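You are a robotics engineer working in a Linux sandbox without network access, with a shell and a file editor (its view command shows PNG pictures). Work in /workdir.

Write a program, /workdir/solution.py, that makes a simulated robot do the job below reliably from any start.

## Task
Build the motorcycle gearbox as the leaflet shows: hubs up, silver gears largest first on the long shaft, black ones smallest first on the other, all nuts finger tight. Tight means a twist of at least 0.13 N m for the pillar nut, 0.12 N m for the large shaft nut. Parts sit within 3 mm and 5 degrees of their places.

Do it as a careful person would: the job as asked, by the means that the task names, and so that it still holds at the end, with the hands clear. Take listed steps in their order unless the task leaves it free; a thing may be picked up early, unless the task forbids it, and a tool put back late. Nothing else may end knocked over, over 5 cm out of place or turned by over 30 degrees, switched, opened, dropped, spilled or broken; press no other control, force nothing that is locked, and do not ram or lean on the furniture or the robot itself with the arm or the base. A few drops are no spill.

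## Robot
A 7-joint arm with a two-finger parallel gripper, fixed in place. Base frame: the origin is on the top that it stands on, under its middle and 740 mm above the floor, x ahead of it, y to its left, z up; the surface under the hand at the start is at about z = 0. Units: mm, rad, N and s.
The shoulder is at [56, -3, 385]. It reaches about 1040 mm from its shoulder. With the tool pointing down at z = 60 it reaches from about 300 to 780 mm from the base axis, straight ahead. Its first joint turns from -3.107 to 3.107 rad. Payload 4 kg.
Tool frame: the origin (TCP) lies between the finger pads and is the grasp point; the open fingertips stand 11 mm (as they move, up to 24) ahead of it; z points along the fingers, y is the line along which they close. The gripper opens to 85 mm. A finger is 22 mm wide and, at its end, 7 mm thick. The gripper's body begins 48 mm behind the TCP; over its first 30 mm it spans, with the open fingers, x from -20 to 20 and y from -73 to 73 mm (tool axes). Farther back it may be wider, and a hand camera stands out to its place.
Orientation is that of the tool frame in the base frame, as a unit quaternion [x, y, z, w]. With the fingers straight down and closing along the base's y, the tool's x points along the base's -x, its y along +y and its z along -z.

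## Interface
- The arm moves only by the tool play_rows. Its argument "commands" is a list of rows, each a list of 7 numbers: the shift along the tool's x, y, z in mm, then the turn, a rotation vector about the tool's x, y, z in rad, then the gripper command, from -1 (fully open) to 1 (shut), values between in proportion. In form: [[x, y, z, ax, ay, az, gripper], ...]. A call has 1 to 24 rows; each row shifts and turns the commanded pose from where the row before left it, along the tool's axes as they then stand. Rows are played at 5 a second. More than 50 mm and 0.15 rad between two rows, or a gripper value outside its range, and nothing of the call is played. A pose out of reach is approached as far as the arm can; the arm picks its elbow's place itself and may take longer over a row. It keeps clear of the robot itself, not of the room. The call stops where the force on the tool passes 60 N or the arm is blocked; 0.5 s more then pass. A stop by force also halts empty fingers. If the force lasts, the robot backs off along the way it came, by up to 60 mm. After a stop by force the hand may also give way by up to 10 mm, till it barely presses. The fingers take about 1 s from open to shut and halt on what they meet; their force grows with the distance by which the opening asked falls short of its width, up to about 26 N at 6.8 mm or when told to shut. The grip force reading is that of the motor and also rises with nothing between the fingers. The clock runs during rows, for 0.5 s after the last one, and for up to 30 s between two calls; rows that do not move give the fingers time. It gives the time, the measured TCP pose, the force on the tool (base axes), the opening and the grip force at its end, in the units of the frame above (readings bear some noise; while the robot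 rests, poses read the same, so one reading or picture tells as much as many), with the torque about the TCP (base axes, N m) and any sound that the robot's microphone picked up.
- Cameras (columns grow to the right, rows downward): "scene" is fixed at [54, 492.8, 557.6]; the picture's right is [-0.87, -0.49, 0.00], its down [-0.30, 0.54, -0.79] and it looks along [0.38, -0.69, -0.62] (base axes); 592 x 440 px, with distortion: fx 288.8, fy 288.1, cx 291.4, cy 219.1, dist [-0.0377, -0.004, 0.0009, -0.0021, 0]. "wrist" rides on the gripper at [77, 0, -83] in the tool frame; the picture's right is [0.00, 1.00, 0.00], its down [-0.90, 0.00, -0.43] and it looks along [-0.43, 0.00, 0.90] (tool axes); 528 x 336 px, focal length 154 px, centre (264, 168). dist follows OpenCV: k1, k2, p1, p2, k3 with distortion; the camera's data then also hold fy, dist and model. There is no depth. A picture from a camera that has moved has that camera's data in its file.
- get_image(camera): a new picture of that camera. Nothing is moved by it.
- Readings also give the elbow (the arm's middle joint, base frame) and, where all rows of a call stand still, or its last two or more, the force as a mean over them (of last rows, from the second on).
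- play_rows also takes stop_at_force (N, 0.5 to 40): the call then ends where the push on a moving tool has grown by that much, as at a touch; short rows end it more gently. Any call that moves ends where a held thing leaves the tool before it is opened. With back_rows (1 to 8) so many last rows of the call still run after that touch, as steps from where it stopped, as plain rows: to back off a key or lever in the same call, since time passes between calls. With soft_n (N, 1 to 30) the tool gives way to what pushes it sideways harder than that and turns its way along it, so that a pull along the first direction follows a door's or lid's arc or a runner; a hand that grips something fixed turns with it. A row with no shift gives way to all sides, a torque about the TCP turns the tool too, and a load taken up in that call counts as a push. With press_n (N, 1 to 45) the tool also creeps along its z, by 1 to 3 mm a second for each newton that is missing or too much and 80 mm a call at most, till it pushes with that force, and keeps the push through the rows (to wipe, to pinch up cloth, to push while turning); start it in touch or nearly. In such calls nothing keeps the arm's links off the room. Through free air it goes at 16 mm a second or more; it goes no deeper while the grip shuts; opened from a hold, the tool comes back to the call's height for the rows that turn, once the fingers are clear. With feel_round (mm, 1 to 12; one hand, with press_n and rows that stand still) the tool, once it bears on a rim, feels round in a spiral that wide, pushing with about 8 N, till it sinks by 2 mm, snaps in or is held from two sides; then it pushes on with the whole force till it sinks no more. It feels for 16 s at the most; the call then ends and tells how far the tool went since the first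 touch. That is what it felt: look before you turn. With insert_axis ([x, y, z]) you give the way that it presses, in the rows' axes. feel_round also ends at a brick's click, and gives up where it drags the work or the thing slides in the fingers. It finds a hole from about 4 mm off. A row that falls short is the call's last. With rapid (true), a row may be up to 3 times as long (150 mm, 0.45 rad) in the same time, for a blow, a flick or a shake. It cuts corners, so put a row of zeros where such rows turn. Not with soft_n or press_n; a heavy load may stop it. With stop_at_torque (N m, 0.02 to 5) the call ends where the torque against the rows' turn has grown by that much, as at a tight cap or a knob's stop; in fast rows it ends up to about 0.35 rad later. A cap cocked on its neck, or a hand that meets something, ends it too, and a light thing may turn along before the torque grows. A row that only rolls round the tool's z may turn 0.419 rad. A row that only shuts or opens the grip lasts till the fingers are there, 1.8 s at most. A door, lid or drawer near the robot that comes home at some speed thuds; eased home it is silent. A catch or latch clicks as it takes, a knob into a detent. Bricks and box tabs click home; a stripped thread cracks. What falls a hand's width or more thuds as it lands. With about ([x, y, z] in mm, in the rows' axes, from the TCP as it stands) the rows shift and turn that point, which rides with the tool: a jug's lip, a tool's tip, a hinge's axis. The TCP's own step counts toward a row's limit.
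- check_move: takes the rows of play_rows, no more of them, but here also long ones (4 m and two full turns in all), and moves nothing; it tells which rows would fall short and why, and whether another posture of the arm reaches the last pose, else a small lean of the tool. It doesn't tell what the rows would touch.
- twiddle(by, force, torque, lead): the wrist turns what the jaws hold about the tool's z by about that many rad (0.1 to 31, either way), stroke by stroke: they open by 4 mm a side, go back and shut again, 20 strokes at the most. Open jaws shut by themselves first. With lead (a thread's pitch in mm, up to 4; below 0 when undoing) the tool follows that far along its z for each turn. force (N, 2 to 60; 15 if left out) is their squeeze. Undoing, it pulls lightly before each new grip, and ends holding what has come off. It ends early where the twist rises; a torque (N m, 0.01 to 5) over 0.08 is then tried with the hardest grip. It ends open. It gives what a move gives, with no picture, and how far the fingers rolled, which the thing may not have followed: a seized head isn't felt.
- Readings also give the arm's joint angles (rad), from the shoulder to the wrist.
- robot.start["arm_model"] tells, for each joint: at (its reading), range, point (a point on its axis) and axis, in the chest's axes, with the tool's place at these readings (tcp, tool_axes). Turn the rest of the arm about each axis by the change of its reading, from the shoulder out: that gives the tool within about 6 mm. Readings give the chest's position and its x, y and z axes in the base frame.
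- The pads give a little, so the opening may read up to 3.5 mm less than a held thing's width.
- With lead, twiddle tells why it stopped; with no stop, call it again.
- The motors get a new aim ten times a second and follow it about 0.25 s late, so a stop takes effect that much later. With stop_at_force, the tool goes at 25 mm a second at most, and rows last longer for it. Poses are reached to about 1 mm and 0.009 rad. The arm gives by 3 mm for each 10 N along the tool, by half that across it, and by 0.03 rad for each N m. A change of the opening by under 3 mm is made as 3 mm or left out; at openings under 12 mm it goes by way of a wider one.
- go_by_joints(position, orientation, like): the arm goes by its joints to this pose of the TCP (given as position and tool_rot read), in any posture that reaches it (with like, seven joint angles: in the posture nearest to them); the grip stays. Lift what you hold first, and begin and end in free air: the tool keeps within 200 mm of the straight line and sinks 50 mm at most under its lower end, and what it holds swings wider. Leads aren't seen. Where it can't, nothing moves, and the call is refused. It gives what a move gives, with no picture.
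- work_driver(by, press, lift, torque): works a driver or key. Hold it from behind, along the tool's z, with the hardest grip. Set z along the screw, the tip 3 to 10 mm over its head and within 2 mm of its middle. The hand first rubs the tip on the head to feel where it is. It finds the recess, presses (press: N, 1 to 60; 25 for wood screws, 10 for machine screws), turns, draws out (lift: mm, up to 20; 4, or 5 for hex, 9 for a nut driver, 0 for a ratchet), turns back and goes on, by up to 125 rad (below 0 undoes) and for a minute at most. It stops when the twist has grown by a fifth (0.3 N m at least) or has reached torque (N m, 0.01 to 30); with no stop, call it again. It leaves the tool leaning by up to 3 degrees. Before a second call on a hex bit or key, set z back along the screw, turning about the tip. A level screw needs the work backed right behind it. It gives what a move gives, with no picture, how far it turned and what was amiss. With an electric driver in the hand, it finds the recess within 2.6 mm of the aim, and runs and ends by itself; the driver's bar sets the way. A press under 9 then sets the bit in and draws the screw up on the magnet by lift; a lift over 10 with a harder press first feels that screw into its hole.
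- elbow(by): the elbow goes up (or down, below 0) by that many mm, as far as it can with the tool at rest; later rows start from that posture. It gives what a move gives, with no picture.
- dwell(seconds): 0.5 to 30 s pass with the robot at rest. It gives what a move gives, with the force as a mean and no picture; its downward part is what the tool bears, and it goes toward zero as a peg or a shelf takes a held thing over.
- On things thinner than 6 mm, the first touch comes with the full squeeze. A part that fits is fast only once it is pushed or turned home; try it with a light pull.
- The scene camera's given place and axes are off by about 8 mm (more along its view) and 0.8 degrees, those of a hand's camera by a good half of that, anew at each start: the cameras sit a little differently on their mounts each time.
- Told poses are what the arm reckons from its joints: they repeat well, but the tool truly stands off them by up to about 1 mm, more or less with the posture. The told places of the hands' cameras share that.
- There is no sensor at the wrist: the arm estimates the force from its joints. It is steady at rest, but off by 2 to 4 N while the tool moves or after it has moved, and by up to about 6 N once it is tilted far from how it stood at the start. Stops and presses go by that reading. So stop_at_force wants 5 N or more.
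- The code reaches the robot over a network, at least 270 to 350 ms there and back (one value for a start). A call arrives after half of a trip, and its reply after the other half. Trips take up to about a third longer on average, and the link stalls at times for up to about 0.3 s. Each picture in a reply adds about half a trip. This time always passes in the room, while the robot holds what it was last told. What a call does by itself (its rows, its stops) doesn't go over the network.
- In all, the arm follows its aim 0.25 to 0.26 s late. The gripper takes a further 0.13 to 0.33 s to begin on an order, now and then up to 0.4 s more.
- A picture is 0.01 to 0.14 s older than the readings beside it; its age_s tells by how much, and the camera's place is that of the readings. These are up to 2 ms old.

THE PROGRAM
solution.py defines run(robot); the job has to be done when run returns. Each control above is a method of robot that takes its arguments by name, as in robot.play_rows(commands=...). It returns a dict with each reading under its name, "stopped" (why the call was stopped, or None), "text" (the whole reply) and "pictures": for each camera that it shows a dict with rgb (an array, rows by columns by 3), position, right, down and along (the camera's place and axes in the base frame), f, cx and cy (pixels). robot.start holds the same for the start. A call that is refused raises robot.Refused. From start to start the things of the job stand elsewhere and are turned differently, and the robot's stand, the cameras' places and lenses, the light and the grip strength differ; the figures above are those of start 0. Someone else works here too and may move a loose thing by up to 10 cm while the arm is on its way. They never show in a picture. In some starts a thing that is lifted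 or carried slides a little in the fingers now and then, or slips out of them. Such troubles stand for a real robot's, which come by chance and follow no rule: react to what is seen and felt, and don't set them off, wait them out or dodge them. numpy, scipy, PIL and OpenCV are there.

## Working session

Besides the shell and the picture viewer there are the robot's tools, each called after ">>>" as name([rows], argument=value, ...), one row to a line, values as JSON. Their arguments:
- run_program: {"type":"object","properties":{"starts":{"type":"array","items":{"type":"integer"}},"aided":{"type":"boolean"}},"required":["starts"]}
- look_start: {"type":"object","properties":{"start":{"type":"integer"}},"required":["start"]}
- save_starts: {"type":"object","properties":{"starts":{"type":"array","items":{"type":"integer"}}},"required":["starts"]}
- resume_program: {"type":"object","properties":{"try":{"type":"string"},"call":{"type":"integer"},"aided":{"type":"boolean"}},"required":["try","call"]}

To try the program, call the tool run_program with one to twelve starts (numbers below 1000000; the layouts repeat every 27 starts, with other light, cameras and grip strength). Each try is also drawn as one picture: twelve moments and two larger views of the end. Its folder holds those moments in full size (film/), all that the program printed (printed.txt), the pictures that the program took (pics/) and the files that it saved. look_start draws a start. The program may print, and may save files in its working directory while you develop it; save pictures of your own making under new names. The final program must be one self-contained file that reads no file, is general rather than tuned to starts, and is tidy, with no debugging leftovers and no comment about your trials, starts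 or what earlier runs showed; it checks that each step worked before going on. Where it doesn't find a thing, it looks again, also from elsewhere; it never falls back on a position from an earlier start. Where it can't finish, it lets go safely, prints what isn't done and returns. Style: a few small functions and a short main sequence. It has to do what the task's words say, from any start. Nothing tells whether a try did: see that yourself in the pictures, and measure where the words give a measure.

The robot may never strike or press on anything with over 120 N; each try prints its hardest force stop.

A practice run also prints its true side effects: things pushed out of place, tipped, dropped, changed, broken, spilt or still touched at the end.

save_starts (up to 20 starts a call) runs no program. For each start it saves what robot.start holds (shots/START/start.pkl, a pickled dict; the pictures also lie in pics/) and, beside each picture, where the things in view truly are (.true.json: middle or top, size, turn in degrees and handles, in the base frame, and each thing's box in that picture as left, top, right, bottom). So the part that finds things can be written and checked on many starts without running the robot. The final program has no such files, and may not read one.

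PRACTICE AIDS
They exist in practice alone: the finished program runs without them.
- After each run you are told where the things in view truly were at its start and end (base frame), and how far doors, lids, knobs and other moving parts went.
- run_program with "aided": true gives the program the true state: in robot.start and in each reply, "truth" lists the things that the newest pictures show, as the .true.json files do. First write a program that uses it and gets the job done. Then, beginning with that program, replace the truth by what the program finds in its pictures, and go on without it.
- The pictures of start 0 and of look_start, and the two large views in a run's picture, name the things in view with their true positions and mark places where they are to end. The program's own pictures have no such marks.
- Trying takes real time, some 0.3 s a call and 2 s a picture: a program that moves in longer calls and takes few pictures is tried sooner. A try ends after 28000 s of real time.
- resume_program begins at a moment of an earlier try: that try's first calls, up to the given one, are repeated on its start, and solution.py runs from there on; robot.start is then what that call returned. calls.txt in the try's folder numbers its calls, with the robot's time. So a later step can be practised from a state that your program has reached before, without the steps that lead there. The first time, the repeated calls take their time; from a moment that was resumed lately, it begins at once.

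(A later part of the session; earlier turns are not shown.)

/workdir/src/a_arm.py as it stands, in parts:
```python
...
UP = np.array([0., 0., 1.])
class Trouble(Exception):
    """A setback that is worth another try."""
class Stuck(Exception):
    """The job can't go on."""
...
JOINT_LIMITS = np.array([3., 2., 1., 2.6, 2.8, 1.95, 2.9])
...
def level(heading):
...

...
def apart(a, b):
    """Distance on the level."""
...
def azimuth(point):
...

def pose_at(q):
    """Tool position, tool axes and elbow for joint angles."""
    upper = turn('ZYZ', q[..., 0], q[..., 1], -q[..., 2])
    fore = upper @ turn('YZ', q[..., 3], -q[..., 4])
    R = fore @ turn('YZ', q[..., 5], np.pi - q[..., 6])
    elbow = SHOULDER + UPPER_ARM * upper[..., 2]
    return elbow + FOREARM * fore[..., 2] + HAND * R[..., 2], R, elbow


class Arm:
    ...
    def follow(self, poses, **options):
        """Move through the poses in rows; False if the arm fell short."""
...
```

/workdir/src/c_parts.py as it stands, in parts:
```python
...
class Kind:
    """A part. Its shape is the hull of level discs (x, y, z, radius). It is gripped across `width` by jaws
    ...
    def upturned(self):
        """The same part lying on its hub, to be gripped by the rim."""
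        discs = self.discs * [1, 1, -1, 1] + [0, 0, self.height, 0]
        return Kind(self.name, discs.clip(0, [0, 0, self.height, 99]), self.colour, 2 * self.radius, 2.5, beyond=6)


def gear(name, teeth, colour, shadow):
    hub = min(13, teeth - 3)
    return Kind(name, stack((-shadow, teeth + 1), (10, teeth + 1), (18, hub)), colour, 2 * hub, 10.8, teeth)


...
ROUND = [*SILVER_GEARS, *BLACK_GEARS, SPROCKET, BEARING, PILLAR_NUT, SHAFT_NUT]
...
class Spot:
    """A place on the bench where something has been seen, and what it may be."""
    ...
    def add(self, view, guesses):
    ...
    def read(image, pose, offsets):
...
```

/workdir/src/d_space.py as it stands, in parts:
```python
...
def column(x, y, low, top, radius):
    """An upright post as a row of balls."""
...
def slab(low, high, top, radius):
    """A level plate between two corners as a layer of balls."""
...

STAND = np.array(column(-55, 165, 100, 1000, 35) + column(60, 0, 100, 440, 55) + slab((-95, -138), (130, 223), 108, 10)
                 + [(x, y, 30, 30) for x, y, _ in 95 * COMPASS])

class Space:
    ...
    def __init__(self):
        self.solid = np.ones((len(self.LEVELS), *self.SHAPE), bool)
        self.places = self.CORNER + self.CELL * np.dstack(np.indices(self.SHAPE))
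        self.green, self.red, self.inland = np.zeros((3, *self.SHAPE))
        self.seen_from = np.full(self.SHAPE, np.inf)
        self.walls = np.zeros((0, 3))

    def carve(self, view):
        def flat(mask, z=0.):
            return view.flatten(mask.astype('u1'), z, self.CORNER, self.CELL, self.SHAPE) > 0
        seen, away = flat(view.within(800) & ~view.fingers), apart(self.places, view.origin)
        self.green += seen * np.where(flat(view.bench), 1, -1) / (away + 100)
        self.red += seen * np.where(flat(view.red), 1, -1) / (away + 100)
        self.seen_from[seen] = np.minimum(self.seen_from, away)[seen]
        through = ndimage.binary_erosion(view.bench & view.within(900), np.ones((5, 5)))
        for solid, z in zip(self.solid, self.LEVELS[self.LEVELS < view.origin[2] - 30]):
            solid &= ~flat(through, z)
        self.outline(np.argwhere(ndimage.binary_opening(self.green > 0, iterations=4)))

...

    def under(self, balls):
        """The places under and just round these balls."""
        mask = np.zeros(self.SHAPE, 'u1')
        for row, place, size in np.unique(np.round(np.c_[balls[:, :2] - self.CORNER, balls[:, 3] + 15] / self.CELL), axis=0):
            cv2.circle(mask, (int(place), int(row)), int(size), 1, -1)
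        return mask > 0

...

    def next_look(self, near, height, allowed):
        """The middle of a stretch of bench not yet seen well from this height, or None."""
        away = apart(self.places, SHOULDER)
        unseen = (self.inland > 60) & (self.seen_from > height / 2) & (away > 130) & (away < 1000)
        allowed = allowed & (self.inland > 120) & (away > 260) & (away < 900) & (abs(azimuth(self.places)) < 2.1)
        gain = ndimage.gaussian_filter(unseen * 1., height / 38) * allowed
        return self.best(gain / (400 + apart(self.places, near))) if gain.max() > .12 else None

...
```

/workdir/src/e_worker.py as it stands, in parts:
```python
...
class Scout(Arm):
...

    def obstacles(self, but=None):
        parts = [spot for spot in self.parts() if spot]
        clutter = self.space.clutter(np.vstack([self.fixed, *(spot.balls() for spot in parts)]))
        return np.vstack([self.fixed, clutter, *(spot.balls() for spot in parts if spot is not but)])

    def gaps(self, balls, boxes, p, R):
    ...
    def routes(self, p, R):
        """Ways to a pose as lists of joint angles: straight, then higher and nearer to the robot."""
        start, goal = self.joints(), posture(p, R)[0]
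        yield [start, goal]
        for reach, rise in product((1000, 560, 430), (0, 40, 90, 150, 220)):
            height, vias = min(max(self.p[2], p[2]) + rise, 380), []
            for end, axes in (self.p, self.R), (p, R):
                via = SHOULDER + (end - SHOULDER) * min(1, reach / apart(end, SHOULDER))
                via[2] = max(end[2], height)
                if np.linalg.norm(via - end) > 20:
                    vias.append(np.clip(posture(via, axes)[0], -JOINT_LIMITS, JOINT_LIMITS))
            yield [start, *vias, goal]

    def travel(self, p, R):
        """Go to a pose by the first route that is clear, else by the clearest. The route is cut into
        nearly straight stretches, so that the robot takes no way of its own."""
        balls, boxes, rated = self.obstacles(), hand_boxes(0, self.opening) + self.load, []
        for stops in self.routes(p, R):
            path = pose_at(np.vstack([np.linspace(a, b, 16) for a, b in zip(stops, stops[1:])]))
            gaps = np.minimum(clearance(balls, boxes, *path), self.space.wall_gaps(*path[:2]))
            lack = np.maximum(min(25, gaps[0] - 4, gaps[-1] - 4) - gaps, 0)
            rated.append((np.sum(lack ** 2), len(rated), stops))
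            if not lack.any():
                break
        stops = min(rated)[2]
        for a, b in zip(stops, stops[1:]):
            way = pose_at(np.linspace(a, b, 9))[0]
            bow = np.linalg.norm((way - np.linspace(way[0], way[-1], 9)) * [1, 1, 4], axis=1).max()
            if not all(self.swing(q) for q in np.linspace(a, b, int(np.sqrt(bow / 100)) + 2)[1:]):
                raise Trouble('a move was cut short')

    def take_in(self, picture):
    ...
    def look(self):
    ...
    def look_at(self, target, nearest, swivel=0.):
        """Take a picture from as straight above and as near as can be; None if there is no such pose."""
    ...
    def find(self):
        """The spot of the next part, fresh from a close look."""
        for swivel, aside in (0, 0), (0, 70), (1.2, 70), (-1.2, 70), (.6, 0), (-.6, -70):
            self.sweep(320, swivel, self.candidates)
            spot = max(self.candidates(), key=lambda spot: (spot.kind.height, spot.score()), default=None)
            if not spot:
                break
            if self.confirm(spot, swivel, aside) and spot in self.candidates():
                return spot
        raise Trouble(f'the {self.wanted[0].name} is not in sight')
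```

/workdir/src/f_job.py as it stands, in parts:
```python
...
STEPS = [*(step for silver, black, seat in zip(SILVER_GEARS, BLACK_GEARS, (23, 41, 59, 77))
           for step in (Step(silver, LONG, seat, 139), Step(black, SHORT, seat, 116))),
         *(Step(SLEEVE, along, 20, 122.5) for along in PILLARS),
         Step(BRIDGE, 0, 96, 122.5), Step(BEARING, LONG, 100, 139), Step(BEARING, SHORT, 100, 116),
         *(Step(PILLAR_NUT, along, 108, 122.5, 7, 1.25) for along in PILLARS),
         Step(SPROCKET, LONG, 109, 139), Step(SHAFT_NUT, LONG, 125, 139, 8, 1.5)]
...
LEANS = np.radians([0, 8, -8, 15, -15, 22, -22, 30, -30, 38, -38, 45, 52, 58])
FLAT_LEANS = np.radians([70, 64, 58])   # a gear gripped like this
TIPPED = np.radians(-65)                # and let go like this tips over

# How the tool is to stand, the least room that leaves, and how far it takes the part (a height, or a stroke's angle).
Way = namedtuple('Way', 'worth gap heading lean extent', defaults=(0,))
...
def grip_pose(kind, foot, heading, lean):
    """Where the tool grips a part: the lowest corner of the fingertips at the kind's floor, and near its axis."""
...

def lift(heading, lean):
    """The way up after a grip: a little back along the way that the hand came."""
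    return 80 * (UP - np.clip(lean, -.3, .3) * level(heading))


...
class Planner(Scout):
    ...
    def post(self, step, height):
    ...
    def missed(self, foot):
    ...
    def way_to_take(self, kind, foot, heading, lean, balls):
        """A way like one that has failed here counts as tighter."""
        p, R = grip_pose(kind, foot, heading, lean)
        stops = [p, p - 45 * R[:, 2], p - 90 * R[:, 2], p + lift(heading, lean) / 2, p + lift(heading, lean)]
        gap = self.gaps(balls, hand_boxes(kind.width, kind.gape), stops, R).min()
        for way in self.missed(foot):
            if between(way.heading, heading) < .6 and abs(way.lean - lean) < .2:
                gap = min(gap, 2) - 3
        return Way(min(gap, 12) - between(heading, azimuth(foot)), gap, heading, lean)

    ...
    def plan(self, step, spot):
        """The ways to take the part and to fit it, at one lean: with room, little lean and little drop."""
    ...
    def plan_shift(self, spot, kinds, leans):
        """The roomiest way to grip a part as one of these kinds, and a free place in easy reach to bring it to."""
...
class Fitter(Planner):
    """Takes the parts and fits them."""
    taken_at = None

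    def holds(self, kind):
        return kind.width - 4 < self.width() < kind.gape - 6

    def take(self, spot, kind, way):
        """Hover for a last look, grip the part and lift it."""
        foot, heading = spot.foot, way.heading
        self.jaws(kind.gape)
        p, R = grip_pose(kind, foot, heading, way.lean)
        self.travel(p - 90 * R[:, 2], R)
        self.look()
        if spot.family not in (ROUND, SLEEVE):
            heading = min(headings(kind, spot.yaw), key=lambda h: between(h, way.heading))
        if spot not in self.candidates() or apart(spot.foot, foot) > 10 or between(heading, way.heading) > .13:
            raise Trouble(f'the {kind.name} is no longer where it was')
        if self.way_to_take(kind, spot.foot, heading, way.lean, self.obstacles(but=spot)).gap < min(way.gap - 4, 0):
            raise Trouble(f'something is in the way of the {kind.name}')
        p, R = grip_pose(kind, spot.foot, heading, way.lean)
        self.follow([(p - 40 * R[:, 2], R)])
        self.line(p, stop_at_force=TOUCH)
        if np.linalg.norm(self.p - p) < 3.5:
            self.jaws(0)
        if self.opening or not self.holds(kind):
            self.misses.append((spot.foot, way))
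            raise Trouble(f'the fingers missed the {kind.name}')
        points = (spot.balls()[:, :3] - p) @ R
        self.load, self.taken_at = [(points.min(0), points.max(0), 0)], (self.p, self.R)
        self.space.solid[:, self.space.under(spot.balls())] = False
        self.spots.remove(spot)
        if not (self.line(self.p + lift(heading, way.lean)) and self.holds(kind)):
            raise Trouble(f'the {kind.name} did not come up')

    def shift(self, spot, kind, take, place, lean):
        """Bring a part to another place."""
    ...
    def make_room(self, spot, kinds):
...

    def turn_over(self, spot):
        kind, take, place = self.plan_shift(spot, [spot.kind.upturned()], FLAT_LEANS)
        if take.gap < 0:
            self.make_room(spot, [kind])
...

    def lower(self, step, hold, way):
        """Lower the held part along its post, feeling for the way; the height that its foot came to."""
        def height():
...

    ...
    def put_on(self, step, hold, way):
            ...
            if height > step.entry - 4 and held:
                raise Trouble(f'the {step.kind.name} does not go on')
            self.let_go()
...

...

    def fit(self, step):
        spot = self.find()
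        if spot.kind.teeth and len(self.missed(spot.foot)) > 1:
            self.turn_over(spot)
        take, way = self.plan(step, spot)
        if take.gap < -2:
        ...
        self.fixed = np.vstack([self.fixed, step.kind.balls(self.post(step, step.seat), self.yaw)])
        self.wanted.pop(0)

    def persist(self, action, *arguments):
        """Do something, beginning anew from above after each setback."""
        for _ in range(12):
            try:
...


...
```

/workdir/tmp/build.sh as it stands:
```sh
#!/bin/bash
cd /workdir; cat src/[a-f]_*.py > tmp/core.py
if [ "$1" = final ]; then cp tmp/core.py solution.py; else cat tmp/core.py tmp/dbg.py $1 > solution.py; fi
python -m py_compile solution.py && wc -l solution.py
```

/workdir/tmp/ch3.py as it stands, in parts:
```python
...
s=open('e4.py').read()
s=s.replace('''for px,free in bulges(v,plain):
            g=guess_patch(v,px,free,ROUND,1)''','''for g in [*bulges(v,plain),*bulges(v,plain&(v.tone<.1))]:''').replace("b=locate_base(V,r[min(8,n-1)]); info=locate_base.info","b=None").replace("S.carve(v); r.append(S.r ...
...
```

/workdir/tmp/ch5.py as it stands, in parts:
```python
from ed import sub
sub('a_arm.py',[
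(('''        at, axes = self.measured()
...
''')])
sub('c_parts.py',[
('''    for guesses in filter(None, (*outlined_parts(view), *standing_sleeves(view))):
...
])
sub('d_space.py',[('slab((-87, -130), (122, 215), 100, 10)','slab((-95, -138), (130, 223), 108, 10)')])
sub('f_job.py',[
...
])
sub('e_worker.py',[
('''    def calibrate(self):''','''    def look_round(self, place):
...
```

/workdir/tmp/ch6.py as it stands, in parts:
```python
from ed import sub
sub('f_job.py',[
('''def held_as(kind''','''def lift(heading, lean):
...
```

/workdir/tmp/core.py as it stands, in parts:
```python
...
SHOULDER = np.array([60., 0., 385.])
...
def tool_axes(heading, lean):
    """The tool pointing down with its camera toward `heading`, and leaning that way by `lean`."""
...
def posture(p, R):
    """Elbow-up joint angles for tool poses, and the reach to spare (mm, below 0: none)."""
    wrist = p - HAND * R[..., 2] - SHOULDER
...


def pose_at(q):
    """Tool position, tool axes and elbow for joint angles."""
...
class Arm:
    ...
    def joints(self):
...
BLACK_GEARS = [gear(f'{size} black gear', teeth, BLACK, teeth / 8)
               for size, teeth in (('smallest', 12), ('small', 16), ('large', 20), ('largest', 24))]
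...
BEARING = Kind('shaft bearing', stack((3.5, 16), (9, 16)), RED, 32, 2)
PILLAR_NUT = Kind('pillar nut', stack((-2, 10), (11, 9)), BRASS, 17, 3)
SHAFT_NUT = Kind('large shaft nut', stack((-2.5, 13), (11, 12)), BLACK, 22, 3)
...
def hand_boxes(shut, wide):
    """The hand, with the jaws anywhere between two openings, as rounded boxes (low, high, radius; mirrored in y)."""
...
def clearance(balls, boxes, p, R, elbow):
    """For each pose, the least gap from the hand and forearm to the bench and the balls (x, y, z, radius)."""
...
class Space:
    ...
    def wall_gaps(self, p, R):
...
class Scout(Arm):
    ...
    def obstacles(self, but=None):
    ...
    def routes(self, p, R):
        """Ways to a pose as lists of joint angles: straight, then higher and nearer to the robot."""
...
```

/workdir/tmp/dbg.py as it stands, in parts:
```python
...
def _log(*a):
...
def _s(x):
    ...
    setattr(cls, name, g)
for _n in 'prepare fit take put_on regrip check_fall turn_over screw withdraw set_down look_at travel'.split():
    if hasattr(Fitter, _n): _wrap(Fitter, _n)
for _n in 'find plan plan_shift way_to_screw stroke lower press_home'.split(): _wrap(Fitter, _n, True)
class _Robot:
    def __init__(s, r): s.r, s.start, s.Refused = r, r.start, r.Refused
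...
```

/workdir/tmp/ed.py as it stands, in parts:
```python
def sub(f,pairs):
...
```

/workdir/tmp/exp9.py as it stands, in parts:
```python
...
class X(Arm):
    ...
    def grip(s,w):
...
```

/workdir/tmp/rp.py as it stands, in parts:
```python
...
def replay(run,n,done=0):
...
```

View /workdir/tmp/m.png

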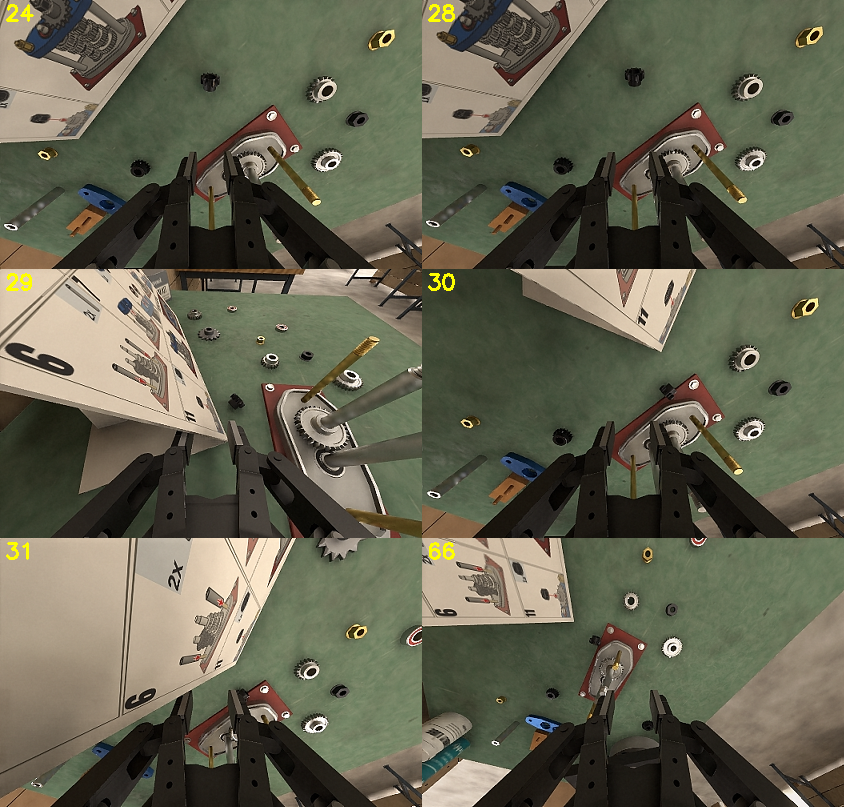

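```bash
cd /workdir/tmp; cat > e13.py <<'E'
from rp import *
F,P=replay('027_start256',29,1)
F.p,F.R=np.array([463.1,25.7,117.6]),tool_axes(np.radians(3.),0.); F.now=dict(F.now); F.now['joint angles']=posture(F.p,F.R)[0]; F.opening=38
p,R=np.array([476.6,83.7,72.2]),tool_axes(np.radians(-40.),np.radians(58.))
print(F.joints(),posture(p,R))
balls,boxes=F.obstacles(),hand_boxes(0,38)
for stops in F.routes(p,R):
    path = pose_at(np.vstack([np.linspace(a, b, 16) for a, b in zip(stops, stops[1:])]))
    gaps = np.minimum(clearance(balls, boxes, *path), F.space.wall_gaps(*path[:2]))
    lack = np.maximum(min(25, gaps[0] - 4, gaps[-1] - 4) - gaps, 0)
    print(len(stops),round(np.sum(lack**2)),gaps.min().round(),gaps.argmin(),path[0][gaps.argmin()].round(), path[0][:,2].max().round(), [s[[0,4,5,6]].round(1).tolist() for s in stops[1:-1]])
E
OMP_NUM_THREADS=1 python e13.py
```

```text
[ 0.06  0.69  0.    2.    0.    0.45 -0.01] (array([ 0.86,  1.18,  0.  ,  2.14, -1.45, -1.02, -0.21]), np.float64(92.58408677481623))
2 12955 -21.0 8 [520. 165.  35.] 118.0 []
3 9745 -17.0 8 [524. 166.  64.] 118.0 [[0.9, -1.5, -1.0, -0.1]]
4 9668 -17.0 24 [533. 182. 107.] 158.0 [[0.1, 0.0, 0.6, -0.0], [0.9, -1.6, -1.0, -0.0]]
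4 12096 -19.0 41 [320. 279. -15.] 208.0 [[0.1, 0.0, 0.7, -0.0], [0.9, 1.5, 1.0, -2.9]]
4 7862 -15.0 45 [468. 193.  26.] 268.0 [[0.1, 0.0, 0.9, -0.0], [0.9, 1.4, 1.0, -2.8]]
4 5384 -20.0 45 [474. 200.  35.] 338.0 [[0.1, 0.0, 1.1, -0.0], [0.9, 1.3, 1.1, -2.5]]
3 9745 -17.0 8 [524. 166.  64.] 118.0 [[0.9, -1.5, -1.0, -0.1]]
4 9668 -17.0 24 [533. 182. 107.] 158.0 [[0.1, 0.0, 0.6, -0.0], [0.9, -1.6, -1.0, -0.0]]
4 12096 -19.0 41 [320. 279. -15.] 208.0 [[0.1, 0.0, 0.7, -0.0], [0.9, 1.5, 1.0, -2.9]]
4 7862 -15.0 45 [468. 193.  26.] 268.0 [[0.1, 0.0, 0.9, -0.0], [0.9, 1.4, 1.0, -2.8]]
4 5384 -20.0 45 [474. 200.  35.] 338.0 [[0.1, 0.0, 1.1, -0.0], [0.9, 1.3, 1.1, -2.5]]
3 9745 -17.0 8 [524. 166.  64.] 118.0 [[0.9, -1.5, -1.0, -0.1]]
4 9668 -17.0 24 [533. 182. 107.] 158.0 [[0.1, 0.0, 0.6, -0.0], [0.9, -1.6, -1.0, -0.0]]
4 12096 -19.0 41 [320. 279. -15.] 208.0 [[0.1, 0.0, 0.7, -0.0], [0.9, 1.5, 1.0, -2.9]]
4 7862 -15.0 45 [468. 193.  26.] 268.0 [[0.1, 0.0, 0.9, -0.0], [0.9, 1.4, 1.0, -2.8]]
4 5384 -20.0 45 [474. 200.  35.] 338.0 [[0.1, 0.0, 1.1, -0.0], [0.9, 1.3, 1.1, -2.5]]
```

```bash
cd /workdir; cp -r src tmp/src_027; cd tmp; cat > p28.py <<'E'
from ed import sub
sub('a_arm.py',[('''def pose_at(q):''','''def wrist_like(q, other):
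    """Of the two ways in which the wrist gives the same pose, the one nearer to other joint angles."""
    flipped = q * [1, 1, 1, 1, 1, -1, 1] - np.pi * np.sign(q) * [0, 0, 0, 0, 1, 0, 1]
    return min(q, flipped, key=lambda way: abs(way - other).sum())


def pose_at(q):''')])
sub('c_parts.py',[('''def gear(name''','''    def tumbled(self):
        """The same part lying any way, to be gripped wherever the jaws meet it."""
        return Kind(self.name, self.discs, self.colour, 10, 3, play=np.clip(2 * self.radius + 8, 35, 75))


def gear(name'''),('''2.5, beyond=6)


    def tumbled''','''2.5, beyond=6)

    def tumbled''')])
sub('d_space.py',[('''STAND = np.array(column(-55, 165, 100, 1000, 35) + column(60, 0, 100, 440, 55) + slab((-95, -138), (130, 223), 108, 10)
''','''PLATE = np.array([[-87, -130], [122, 215]])     # the corners of the raised plate that bears the arm
STAND = np.array(column(-55, 165, 100, 1000, 35) + column(60, 0, 100, 440, 55) + slab(PLATE[0] - 8, PLATE[1] + 8, 108, 10)
'''),
('''        self.green, self.red, self.inland = np.zeros((3, *self.SHAPE))
''','''        self.green, self.red, self.inland = np.zeros((3, *self.SHAPE))
        self.covered = np.zeros(self.SHAPE)     # in how many near looks since the bench last showed there
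'''),
('''        for solid, z in zip(self.solid, self.LEVELS[''','''        self.covered = (self.covered + (seen & (away < 300) & ~flat(view.bench, 6))) * ~flat(through, 6)
        for solid, z in zip(self.solid, self.LEVELS['''),
('''    def under(self, balls):''','''    def under(self, balls, margin=15):'''),
('balls[:, 3] + 15]','balls[:, 3] + margin]'),
('''    def next_look(''','''    def newcomer(self, known):
        """The middle of the largest unknown thing that lies where there was bare bench before, or None."""
        new = (self.covered > 1) & ~self.solid[0] & ~self.under(known, 6) & (self.inland > 20)
        labels, _ = ndimage.label(ndimage.binary_opening(new, np.ones((2, 2))))
        return np.r_[self.places[labels == np.bincount(labels[labels > 0]).argmax()].mean(0), 0] if labels.any() else None

    def next_look('''),
])
sub('e_worker.py',[('''    def obstacles(self, but=None):
        parts = [spot for spot in self.parts() if spot]
        clutter = self.space.clutter(np.vstack([self.fixed, *(spot.balls() for spot in parts)]))
        return np.vstack([self.fixed, clutter, *(spot.balls() for spot in parts if spot is not but)])
''','''    def known(self, but=None):
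        return np.vstack([self.fixed, *(spot.balls() for spot in self.parts() if spot and spot is not but)])

    def obstacles(self, but=None):
        return np.vstack([self.known(but), self.space.clutter(self.known())])
'''),
('''            for end, axes in (self.p, self.R), (p, R):''','''            for end, axes, q in (self.p, self.R, start), (p, R, goal):'''),
('''np.clip(posture(via, axes)[0], -JOINT_LIMITS''','''np.clip(wrist_like(posture(via, axes)[0], q), -JOINT_LIMITS'''),
(('''    def travel(self, p, R):''','''        for a, b in zip(stops, stops[1:]):
            way'''),'''    def best_route(self, p, R):
        """The first route that is clear, else the clearest, and how far it comes too near to something (mm)."""
        balls, boxes, rated = self.obstacles(), hand_boxes(0, self.opening) + self.load, []
        for stops in self.routes(p, R):
            path = pose_at(np.vstack([np.linspace(a, b, 16) for a, b in zip(stops, stops[1:])]))
            gaps = np.minimum(clearance(balls, boxes, *path), self.space.wall_gaps(*path[:2]))
            lack = np.maximum(min(25, gaps[0] - 4, gaps[-1] - 4) - gaps, 0)
            rated.append((np.sum(lack ** 2), len(rated), stops, min(0, gaps[0], gaps[-1]) - gaps.min()))
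            if not lack.any():
                break
        return min(rated)[2:]

    def travel(self, p, R):
        """Go to a pose in nearly straight stretches, so that the robot takes no way of its own."""
        stops, _ = self.best_route(p, R)
'''),
('''        """The spot of the next part, fresh from a close look."""''','''        """The spot of the next part, fresh from a close look; None if it doesn't show."""'''),
('''                return spot
        raise Trouble(f'the {self.wanted[0].name} is not in sight')''','''                return spot
        return None

    def find_tumbled(self):
        """Take for the next part whatever has newly come to lie on the bench."""
        for swivel in 0, 1.6, -1.6, .8, -.8:
            place = self.space.newcomer(self.known())
            view = place is not None and self.look_at(place, 230, swivel)
            if not view:
                raise Trouble(f'the {self.wanted[0].name} is not in sight')
        self.spots.append(Spot(ROUND))
        self.spots[-1].add(view, {self.wanted[0]: (12, place, 0.)})
        return self.spots[-1]'''),
])
sub('f_job.py',[
('''and how far it takes the part (a height, or a stroke's angle).''','''and how it takes the part on (a slant, a height or an angle).'''),
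('''def lift(heading, lean):
    """The way up after a grip: a little back along the way that the hand came."""
    return 80 * (UP - np.clip(lean, -.3, .3) * level(heading))
''','''def lift(heading, slant):
    """The way up after a grip."""
    return -80 * tool_axes(heading, slant)[:, 2]
'''),
(('''        """A way like one that has failed here counts as tighter."""''','''        for way in self.missed(foot):'''),
'''        """The extent is the slant of the lift: steep, or where that lacks room, back the way that the hand came.
        A way like one that has failed here counts as tighter."""
        p, R = grip_pose(kind, foot, heading, lean)
        steep = np.clip(lean, -.3, .3)
        stops = [p, p - 45 * R[:, 2], p - 90 * R[:, 2], p + lift(heading, steep) / 2, p + lift(heading, steep)]
        gaps = self.gaps(balls, hand_boxes(kind.width, kind.gape), stops, R)
        gap, slant = max((gaps.min(), steep), (min(*gaps[:3], 2) - 2, lean))
'''),
('''azimuth(foot)), gap, heading, lean)''','''azimuth(foot)), gap, heading, lean, slant)'''),
('''lift(heading, way.lean)) and''','''lift(heading, way.extent)) and'''),
('''            self.misses.append((spot.foot, way))
            raise Trouble(f'the fingers missed the {kind.name}')
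''','''            self.misses.append(self.attempt)
            raise Trouble(f'the fingers missed the {kind.name}')
'''),
('''        p, R = grip_pose(kind, spot.foot, heading, way.lean)
        self.follow(''','''        p, R = grip_pose(kind, spot.foot, heading, way.lean)
        self.attempt = spot.foot, way
        self.follow('''),
('''    taken_at = None''','''    attempt = taken_at = None   # the place and way of the latest grip, and the tool's pose in it'''),
('''                raise Trouble(f'the {step.kind.name} does not go on')''','''                self.misses.append(self.attempt)
                raise Trouble(f'the {step.kind.name} does not go on')'''),
(('''    def turn_over(self, spot):''','''    def lower(self'''),'''    def turn_over(self, spot, kind, leans):
        """Let a part go at a slant, so that it tips over; one that isn't in the open is first brought there."""
        kind, take, place = self.plan_shift(spot, [kind], leans)
        if apart(place, spot.foot) > 100:
            self.make_room(spot, [kind])
        self.shift(spot, kind, take, place + 50 * UP, TIPPED)
        raise Trouble(f'the {kind.name} does not lie upright')

'''),
('''        spot = self.find()
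        if spot.kind.teeth and len(self.missed(spot.foot)) > 1:
            self.turn_over(spot)
        take, way''','''        post = self.post(step, 0)[:2]
        if step.kind.teeth > apart(post, post.clip(*PLATE)) + 5:
            raise Stuck(f"the robot's own stand leaves no room for the {step.kind.name} on its shaft")
        spot = self.find_upright()
        take, way'''),
('''    def fit(self, step):''','''    def find_upright(self):
        """The spot of the next part. One that is seen but can't be gripped lies on its hub or its edge."""
        spot = self.find()
        misses = len(self.missed(spot.foot)) if spot else 0
        if not spot or misses > 3:
            self.turn_over(spot or self.find_tumbled(), self.wanted[0].tumbled(), LEANS)
        if spot.kind.teeth and misses > 1:
            self.turn_over(spot, spot.kind.upturned(), FLAT_LEANS)
        return spot

    def fit(self, step):'''),
('''        self.wanted.pop(0)
''','''        self.wanted.pop(0)
        self.misses.clear()
'''),
('for _ in range(12):','for _ in range(16):'),
])
E
python p28.py && cd .. && python - <<'E'
import re
s=open('tmp/dbg.py').read()
s=s.replace("check_fall turn_over screw","check_fall turn_over make_room screw").replace("'find plan plan_shift","'find find_tumbled plan plan_shift")
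s=s.replace("class _Robot:","""_br = Fitter.best_route
def _best_route(self, p, R):
    r = _br(self, p, R)
    if r[1] > 0: _log(f'TIGHT route {r[1]:.0f} n{len(r[0])} from {_s(self.p)} {_s(self.R)}')
    return r
Fitter.best_route = _best_route
class _Robot:""")
open('tmp/dbg.py','w').write(s)
E
tmp/build.sh; cd tmp; OMP_NUM_THREADS=1 python e13.py | head -8; OMP_NUM_THREADS=1 python e12.py | head -7
cat > e14.py <<'E'
from rp import *
for a in sys.argv[1:]:
    run,done,*ns=a.split(',')
    F,P=replay(run,0,int(done)); k=0
    for n in map(int,ns):
        for p in P[k:n]: F.take_in(p)
        k=n
        s=F.space; new=(s.covered>1)&~s.solid[0]&~s.under(F.known(),6)&(s.inland>20)
        lab,c=ndimage.label(ndimage.binary_opening(new,np.ones((2,2))))
        print(run,n,s.newcomer(F.known()),[(s.places[lab==i].mean(0).round().tolist(),int((lab==i).sum())) for i in range(1,c+1)])
E
OMP_NUM_THREADS=1 python e14.py 027_start258,2,32,50,68,142 027_start256,1,53,72,154
```

```text
1258 solution.py
[ 0.06  0.69  0.    2.    0.    0.45 -0.01] (array([ 0.86,  1.18,  0.  ,  2.14, -1.45, -1.02, -0.21]), np.float64(92.58408677481623))
2 12955 -21.0 8 [520. 165.  35.] 118.0 []
3 9745 -17.0 8 [524. 166.  64.] 118.0 [[0.9, -1.5, -1.0, -0.1]]
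4 9668 -17.0 24 [533. 182. 107.] 158.0 [[0.1, 0.0, 0.6, -0.0], [0.9, -1.6, -1.0, -0.0]]
4 7817 -13.0 22 [540. 198. 172.] 208.0 [[0.1, 0.0, 0.7, -0.0], [0.9, -1.6, -1.0, 0.1]]
4 6451 -10.0 23 [568. 235. 249.] 268.0 [[0.1, 0.0, 0.9, -0.0], [0.9, -1.7, -1.0, 0.4]]
4 0 40.0 26 [601. 242. 351.] 357.0 [[0.1, 0.0, 1.1, -0.0], [0.9, -1.9, -1.1, 0.6]]
3 9745 -17.0 8 [524. 166.  64.] 118.0 [[0.9, -1.5, -1.0, -0.1]]
[108.24 227.11   0.  ]
near clutter 28.0
-38 h 0 gap 0 stand [10. 12. 21. 12. 20.] clut [ 2. 14. 21. 14. 15.] spare [107. 117. 114. 116. 117.]
-30 h 0 gap -2.7 stand [-1.  0.  9.  0.  8.] clut [ 8. 18. 22. 18. 22.] spare [73. 80. 93. 79. 89.]
-22 h 0 gap -14.9 stand [-13. -12.  -4. -12.  -4.] clut [13. 23. 22. 24. 22.] spare [42. 45. 55. 45. 52.]
-15 h 75 gap -8.6 stand [-2. -1.  7. -1.  7.] clut [ 8.  3. -9.  4. -3.] spare [69. 76. 88. 75. 85.]
-8 h 90 gap -6.7 stand [-7. -6.  2. -6.  2.] clut [20. 16.  2. 17.  4.] spare [31. 32. 41. 32. 39.]
027_start258 32 [176.71 -31.53   0.  ] [([177.0, -32.0], 17)]
027_start258 50 [ 248.95 -210.29    0.  ] [([249.0, -210.0], 21), ([972.0, 52.0], 6)]
027_start258 68 [ 251.36 -208.      0.  ] [([251.0, -208.0], 25), ([972.0, 52.0], 6)]
027_start258 142 [ 252.33 -207.67    0.  ] [([131.0, -731.0], 11), ([252.0, -208.0], 24)]
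027_start256 53 [776.26 -25.46   0.  ] [([336.0, 604.0], 4), ([488.0, -28.0], 4), ([776.0, -25.0], 620), ([600.0, 180.0], 4), ([724.0, 220.0], 8)]
027_start256 72 [776.41 -26.61   0.  ] [([-131.0, 161.0], 50), ([488.0, -28.0], 4), ([776.0, -27.0], 638), ([710.0, 204.0], 28)]
027_start256 154 [858.42 -39.35   0.  ] [([-171.0, 115.0], 122), ([488.0, -28.0], 4), ([607.0, 32.0], 172), ([576.0, 132.0], 4), ([679.0, 205.0], 111), ([858.0, -39.0], 391)]
```

```bash
cd /workdir/tmp; cat > p29.py <<'E'
from ed import sub
sub('d_space.py',[(('''    def newcomer(self''','''    def next_look('''),'''    def newcomer(self, known, looks):
        """The middle of the largest unknown small thing that so many looks have shown on once bare bench, or None."""
        bare = ~self.solid[self.LEVELS < 120].any(0) & (self.inland > 20)
        labels, count = ndimage.label(bare & (self.covered >= looks) & ~self.under(known, 3))
        things = [self.places[labels == label] for label in range(1, count + 1)]
        things = [cells for cells in things if 2 < len(cells) < 70]
        return np.r_[max(things, key=len).mean(0), 0] if things else None

''')])
sub('e_worker.py',[(('''        for swivel in 0, 1.6, -1.6, .8, -.8:''','''        self.spots.append(Spot(ROUND))'''),'''        for swivel in 0, 1.6, -1.6, .8, -.8:
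            if (place := self.space.newcomer(self.known(), 2)) is not None:
                self.look_at(place, 230, swivel)
        view, place = self.look(), self.space.newcomer(self.known(), 5)
        if place is None:
            raise Trouble(f'the {self.wanted[0].name} is not in sight')
''')])
E
python p29.py; ./build.sh; cat > e14.py <<'E'
from rp import *
for a in sys.argv[1:]:
    run,done,*ns=a.split(',')
    F,P=replay(run,0,int(done)); k=0
    for n in map(int,ns):
        for p in P[k:n]: F.take_in(p)
        k=n
        s=F.space; new=(s.covered>1)&~s.solid[s.LEVELS<120].any(0)&~s.under(F.known(),3)&(s.inland>20)
        lab,c=ndimage.label(new)
        print(run,n,len(P),s.newcomer(F.known(),2),[(*s.places[lab==i].mean(0).round().astype(int).tolist(),int((lab==i).sum()),int(s.covered[lab==i].mean())) for i in range(1,c+1) if 2<(lab==i).sum()<70])
E
for r in 022_start136 025_start194 025_start206 025_start209 026_start228; do grep -E "^ fit|TROUBLE" ../runs/$r/log.txt | grep -B1 -m2 "not in sight" | cut -c1-90; done
(OMP_NUM_THREADS=1 python e14.py 027_start258,2,32,50,68 022_start136,3,50,70 > o1.txt 2>&1 &  OMP_NUM_THREADS=1 python e14.py 027_start256,1,53,72 027_start259,0,25,45,60 > o2.txt 2>&1; wait); cat o1.txt o2.txt | cut -c1-400
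```

```text
1261 solution.py
 fit small black gear@-21 [call 138 t=324 pic 31]
   TROUBLE the small black gear is not in sight
 fit small black gear@-21 [call 181 t=412 pic 47]
   TROUBLE the small black gear is not in sight
 fit shaft bearing@-21 [call 300 t=651 pic 59]
   TROUBLE the shaft bearing is not in sight
 fit shaft bearing@-21 [call 342 t=739 pic 76]
   TROUBLE the shaft bearing is not in sight
 fit front sprocket@21 [call 630 t=1569 pic 108]
   TROUBLE the front sprocket is not in sight
 fit front sprocket@21 [call 668 t=1662 pic 125]
   TROUBLE the front sprocket is not in sight
 fit large black gear@-21 [call 331 t=765 pic 95]
   TROUBLE the large black gear is not in sight
 fit large black gear@-21 [call 375 t=867 pic 113]
   TROUBLE the large black gear is not in sight
 fit pillar nut@-70 [call 503 t=1240 pic 70]
   TROUBLE the pillar nut is not in sight
 fit pillar nut@-70 [call 545 t=1320 pic 88]
   TROUBLE the pillar nut is not in sight
027_start258 32 209 [178.8 -34.8   0. ] [(179, -35, 20, 2)]
027_start258 50 209 [ 252.   -210.32    0.  ] [(252, -210, 31, 3)]
027_start258 68 209 [ 253. -210.    0.] [(253, -210, 32, 5)]
022_start136 50 147 [564. 320.   0.] [(564, 320, 3, 3)]
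022_start136 70 147 [695.23 -79.87   0.  ] [(564, 316, 4, 4), (695, -80, 62, 2)]
027_start256 53 172 [337.33 601.33   0.  ] [(337, 601, 6, 2), (487, -29, 6, 3)]
027_start256 72 172 [-132.73  173.45    0.  ] [(-133, 173, 22, 2), (487, -32, 7, 4), (601, 179, 3, 7)]
027_start259 25 60 None []
027_start259 45 60 [ 929.71 -200.      0.  ] [(540, -134, 4, 2), (588, -104, 3, 2), (930, -200, 7, 2)]
027_start259 60 60 None []
```

```bash
cd /workdir/tmp; cat > x_tumble.py <<'E'

def _run(robot):
    F = Fitter(robot)
    F.persist(F.prepare)
    def lean_on():
        spot = F.find(); take, way = F.plan(STEPS[0], spot)
        balls = F.obstacles(but=spot)
        others = [s for s in F.parts() if s and s is not spot and s.kind in (PILLAR_NUT, SHAFT_NUT, BEARING, *BLACK_GEARS[1:])]
        other = min(others, key=lambda s: abs(apart(s.foot, SHOULDER) - 520))
        place = other.foot + (other.kind.radius + 18) * level(azimuth(other.foot) + 2.) + (other.kind.height + 4) * UP
        F.shift(spot, spot.kind, take, place, take.lean)
    def on_edge():
        spot = F.find()
        kind, take, place = F.plan_shift(spot, [spot.kind.upturned()], np.radians([45, 38]))
        F.shift(spot, kind, take, place + 8 * UP, take.lean - np.pi / 2)
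    try:
        F.persist(lean_on); _log('SABOTAGE 1')
        F.persist(F.fit, STEPS[0])
        F.persist(on_edge); _log('SABOTAGE 2')
        F.persist(F.fit, STEPS[1])
        print('both done')
    except Stuck as e:
        print('Stuck', e)
    F.persist(F.rise, 280)
E
./build.sh tmp/x_tumble.py
```

```text
1285 solution.py
```

>>> run_program(starts=[270,271,278,282])

```text
start 270: the program ran to its end; ended at 473 s after 182 calls; force stops 0; side effects: none; picture: runs/028_start270/film.png
truly, at the start (base frame, mm): largest silver gear middle [699.0, -286.0, 9.0], turned 57.0 degrees; smallest black gear middle [549.0, -52.0, 9.0], turned 83.0 degrees; large silver gear middle [598.0, -228.0, 9.0], turned 105.0 degrees; small black gear middle [330.0, 30.0, 9.0], turned -36.0 degrees; small silver gear middle [763.0, -445.0, 9.0], turned 126.0 degrees; large black gear middle [419.0, 256.0, 9.0], turned -178.0 degrees; smallest silver gear middle [774.0, -338.0, 9.0], turned -135.0 degrees; largest black gear middle [265.0, -187.0, 9.0], turned -143.0 degrees; pillar sleeve middle [448.0, 147.0, 38.0], turned -106.0 degrees; red shaft bearing middle [602.0, 1.0, 5.0], turned -146.0 degrees; pillar sleeve middle [498.0, 130.0, 38.0], turned -178.0 degrees; red shaft bearing middle [605.0, -126.0, 5.0], turned 41.0 degrees; bearing bridge middle [487.0, 72.0, 6.0], turned 178.0 degrees; front sprocket middle [844.0, -225.0, 8.0], turned 110.0 degrees; pillar nut middle [217.0, 320.0, 6.0], turned 98.0 degrees; large shaft nut middle [642.0, -30.0, 6.0], turned 30.0 degrees
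truly, at the end (base frame, mm): largest silver gear middle [475.0, -121.0, 32.0], turned -90.0 degrees; smallest black gear middle [465.0, -59.0, 34.0], turned 102.0 degrees; large silver gear middle [598.0, -228.0, 9.0], turned 105.0 degrees; small black gear middle [330.0, 30.0, 9.0], turned -36.0 degrees; small silver gear middle [763.0, -445.0, 9.0], turned 126.0 degrees; large black gear middle [419.0, 256.0, 9.0], turned -178.0 degrees; smallest silver gear middle [774.0, -338.0, 9.0], turned -135.0 degrees; largest black gear middle [265.0, -187.0, 9.0], turned -143.0 degrees; pillar sleeve middle [448.0, 147.0, 38.0], turned -106.0 degrees; red shaft bearing middle [602.0, 1.0, 5.0], turned -147.0 degrees; pillar sleeve middle [498.0, 130.0, 38.0], turned -178.0 degrees; red shaft bearing middle [605.0, -126.0, 5.0], turned 41.0 degrees; bearing bridge middle [487.0, 72.0, 6.0], turned 178.0 degrees; front sprocket middle [844.0, -225.0, 8.0], turned 110.0 degrees; pillar nut middle [217.0, 320.0, 6.0], turned 98.0 degrees; large shaft nut middle [642.0, -30.0, 6.0], turned 30.0 degrees
both done

start 271: the program ran to its end; ended at 444 s after 162 calls; force stops 0; side effects: none; picture: runs/028_start271/film.png
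truly, at the start (base frame, mm): largest silver gear middle [324.0, -270.0, 9.0], turned -103.0 degrees; smallest black gear middle [360.0, -159.0, 9.0], turned 23.0 degrees; large silver gear middle [163.0, -307.0, 9.0], turned 89.0 degrees; small black gear middle [755.0, 52.0, 9.0], turned -89.0 degrees; small silver gear middle [-6.0, -164.0, 9.0], turned -69.0 degrees; large black gear middle [469.0, 40.0, 9.0], turned 115.0 degrees; smallest silver gear middle [88.0, -376.0, 9.0], turned -122.0 degrees; largest black gear middle [191.0, 126.0, 9.0], turned 127.0 degrees; pillar sleeve middle [584.0, 194.0, 38.0], turned 64.0 degrees; red shaft bearing middle [434.0, -52.0, 5.0], turned -91.0 degrees; pillar sleeve middle [514.0, 200.0, 38.0], turned 147.0 degrees; red shaft bearing middle [106.0, -237.0, 5.0], turned -74.0 degrees; bearing bridge middle [608.0, 258.0, 6.0], turned -69.0 degrees; front sprocket middle [313.0, -498.0, 8.0], turned 40.0 degrees; pillar nut middle [248.0, -232.0, 6.0], turned 104.0 degrees; large shaft nut middle [213.0, -362.0, 6.0], turned 139.0 degrees
truly, at the end (base frame, mm): largest silver gear middle [303.0, -50.0, 32.0], turned -109.0 degrees; smallest black gear middle [351.0, -37.0, 32.0], turned -29.0 degrees; large silver gear middle [163.0, -307.0, 9.0], turned 89.0 degrees; small black gear middle [755.0, 52.0, 9.0], turned -89.0 degrees; small silver gear middle [-6.0, -164.0, 9.0], turned -69.0 degrees; large black gear middle [470.0, 39.0, 9.0], turned 115.0 degrees; smallest silver gear middle [88.0, -376.0, 9.0], turned -122.0 degrees; largest black gear middle [191.0, 126.0, 9.0], turned 127.0 degrees; pillar sleeve middle [584.0, 194.0, 38.0], turned 64.0 degrees; red shaft bearing middle [434.0, -52.0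, 5.0], turned -91.0 degrees; pillar sleeve middle [514.0, 200.0, 38.0], turned 147.0 degrees; red shaft bearing middle [106.0, -237.0, 5.0], turned -74.0 degrees; bearing bridge middle [608.0, 258.0, 6.0], turned -69.0 degrees; front sprocket middle [313.0, -498.0, 8.0], turned 40.0 degrees; pillar nut middle [248.0, -232.0, 6.0], turned 104.0 degrees; large shaft nut middle [213.0, -362.0, 6.0], turned 139.0 degrees
both done

start 278: the program ran to its end; ended at 443 s after 164 calls; force stops 0; side effects: none; picture: runs/028_start278/film.png
truly, at the start (base frame, mm): largest silver gear middle [41.0, -250.0, 9.0], turned -113.0 degrees; smallest black gear middle [506.0, 311.0, 9.0], turned 144.0 degrees; large silver gear middle [450.0, 85.0, 9.0], turned -127.0 degrees; small black gear middle [365.0, 305.0, 9.0], turned -163.0 degrees; small silver gear middle [413.0, -103.0, 9.0], turned -104.0 degrees; large black gear middle [762.0, 262.0, 9.0], turned -106.0 degrees; smallest silver gear middle [171.0, -319.0, 9.0], turned 85.0 degrees; largest black gear middle [274.0, 198.0, 9.0], turned -43.0 degrees; pillar sleeve middle [598.0, 14.0, 38.0], turned 25.0 degrees; red shaft bearing middle [493.0, -122.0, 5.0], turned -165.0 degrees; pillar sleeve middle [349.0, 122.0, 38.0], turned -162.0 degrees; red shaft bearing middle [340.0, -403.0, 5.0], turned 54.0 degrees; bearing bridge middle [784.0, 109.0, 6.0], turned 33.0 degrees; front sprocket middle [147.0, -182.0, 8.0], turned 175.0 degrees; pillar nut middle [535.0, 82.0, 6.0], turned 28.0 degrees; pillar nut middle [386.0, -170.0, 6.0], turned 134.0 degrees
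truly, at the end (base frame, mm): largest silver gear middle [303.0, -50.0, 32.0], turned 138.0 degrees; smallest black gear middle [337.0, 13.0, 32.0], turned -180.0 degrees; large silver gear middle [450.0, 85.0, 9.0], turned -127.0 degrees; small black gear middle [365.0, 305.0, 9.0], turned -163.0 degrees; small silver gear middle [413.0, -103.0, 9.0], turned -104.0 degrees; large black gear middle [762.0, 262.0, 9.0], turned -106.0 degrees; smallest silver gear middle [171.0, -319.0, 9.0], turned 85.0 degrees; largest black gear middle [274.0, 198.0, 9.0], turned -43.0 degrees; pillar sleeve middle [598.0, 14.0, 38.0], turned 25.0 degrees; red shaft bearing middle [493.0, -122.0, 5.0], turned -165.0 degrees; pillar sleeve middle [349.0, 122.0, 38.0], turned -162.0 degrees; red shaft bearing middle [340.0, -403.0, 5.0], turned 53.0 degrees; bearing bridge middle [784.0, 109.0, 6.0], turned 33.0 degrees; front sprocket middle [147.0, -182.0, 8.0], turned 175.0 degrees; pillar nut middle [535.0, 82.0, 6.0], turned 28.0 degrees; pillar nut middle [386.0, -170.0, 6.0], turned 134.0 degrees
both done

start 282: the program ran to its end; ended at 404 s after 219 calls; force stops 0; side effects: none; picture: runs/028_start282/film.png
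truly, at the start (base frame, mm): largest silver gear middle [389.0, 410.0, 9.0], turned 31.0 degrees; smallest black gear middle [-74.0, 341.0, 9.0], turned -164.0 degrees; large silver gear middle [776.0, 202.0, 9.0], turned -72.0 degrees; small black gear middle [58.0, 434.0, 9.0], turned -177.0 degrees; small silver gear middle [378.0, 104.0, 9.0], turned -110.0 degrees; large black gear middle [221.0, 232.0, 9.0], turned 163.0 degrees; smallest silver gear middle [851.0, 227.0, 9.0], turned 69.0 degrees; largest black gear middle [182.0, 93.0, 9.0], turned -78.0 degrees; pillar sleeve middle [292.0, 365.0, 38.0], turned 29.0 degrees; red shaft bearing middle [567.0, 321.0, 5.0], turned -26.0 degrees; pillar sleeve middle [134.0, 247.0, 9.0], turned -6.0 degrees; red shaft bearing middle [652.0, 395.0, 5.0], turned -76.0 degrees; bearing bridge middle [179.0, 314.0, 6.0], turned 2.0 degrees; front sprocket middle [686.0, 473.0, 8.0], turned -86.0 degrees; pillar nut middle [266.0, 411.0, 6.0], turned 24.0 degrees; pillar nut middle [740.0, 267.0, 6.0], turned 141.0 degrees
truly, at the end (base frame, mm): largest silver gear middle [421.0, 250.0, 32.0], turned -87.0 degrees; smallest black gear middle [-74.0, 341.0, 9.0], turned -164.0 degrees; large silver gear middle [776.0, 202.0, 9.0], turned -72.0 degrees; small black gear middle [58.0, 434.0, 9.0], turned -177.0 degrees; small silver gear middle [378.0, 104.0, 9.0], turned -110.0 degrees; large black gear middle [221.0, 232.0, 9.0], turned 163.0 degrees; smallest silver gear middle [851.0, 227.0, 9.0], turned 69.0 degrees; largest black gear middle [182.0, 93.0, 9.0], turned -78.0 degrees; pillar sleeve middle [292.0, 365.0, 38.0], turned 29.0 degrees; red shaft bearing middle [567.0, 321.0, 5.0], turned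 -26.0 degrees; pillar sleeve middle [134.0, 247.0, 9.0], turned -6.0 degrees; red shaft bearing middle [652.0, 395.0, 5.0], turned -76.0 degrees; bearing bridge middle [179.0, 314.0, 6.0], turned 2.0 degrees; front sprocket middle [686.0, 473.0, 8.0], turned -86.0 degrees; pillar nut middle [267.0, 411.0, 6.0], turned 24.0 degrees; pillar nut middle [740.0, 267.0, 6.0], turned 141.0 degrees
Stuck a move was cut short
```

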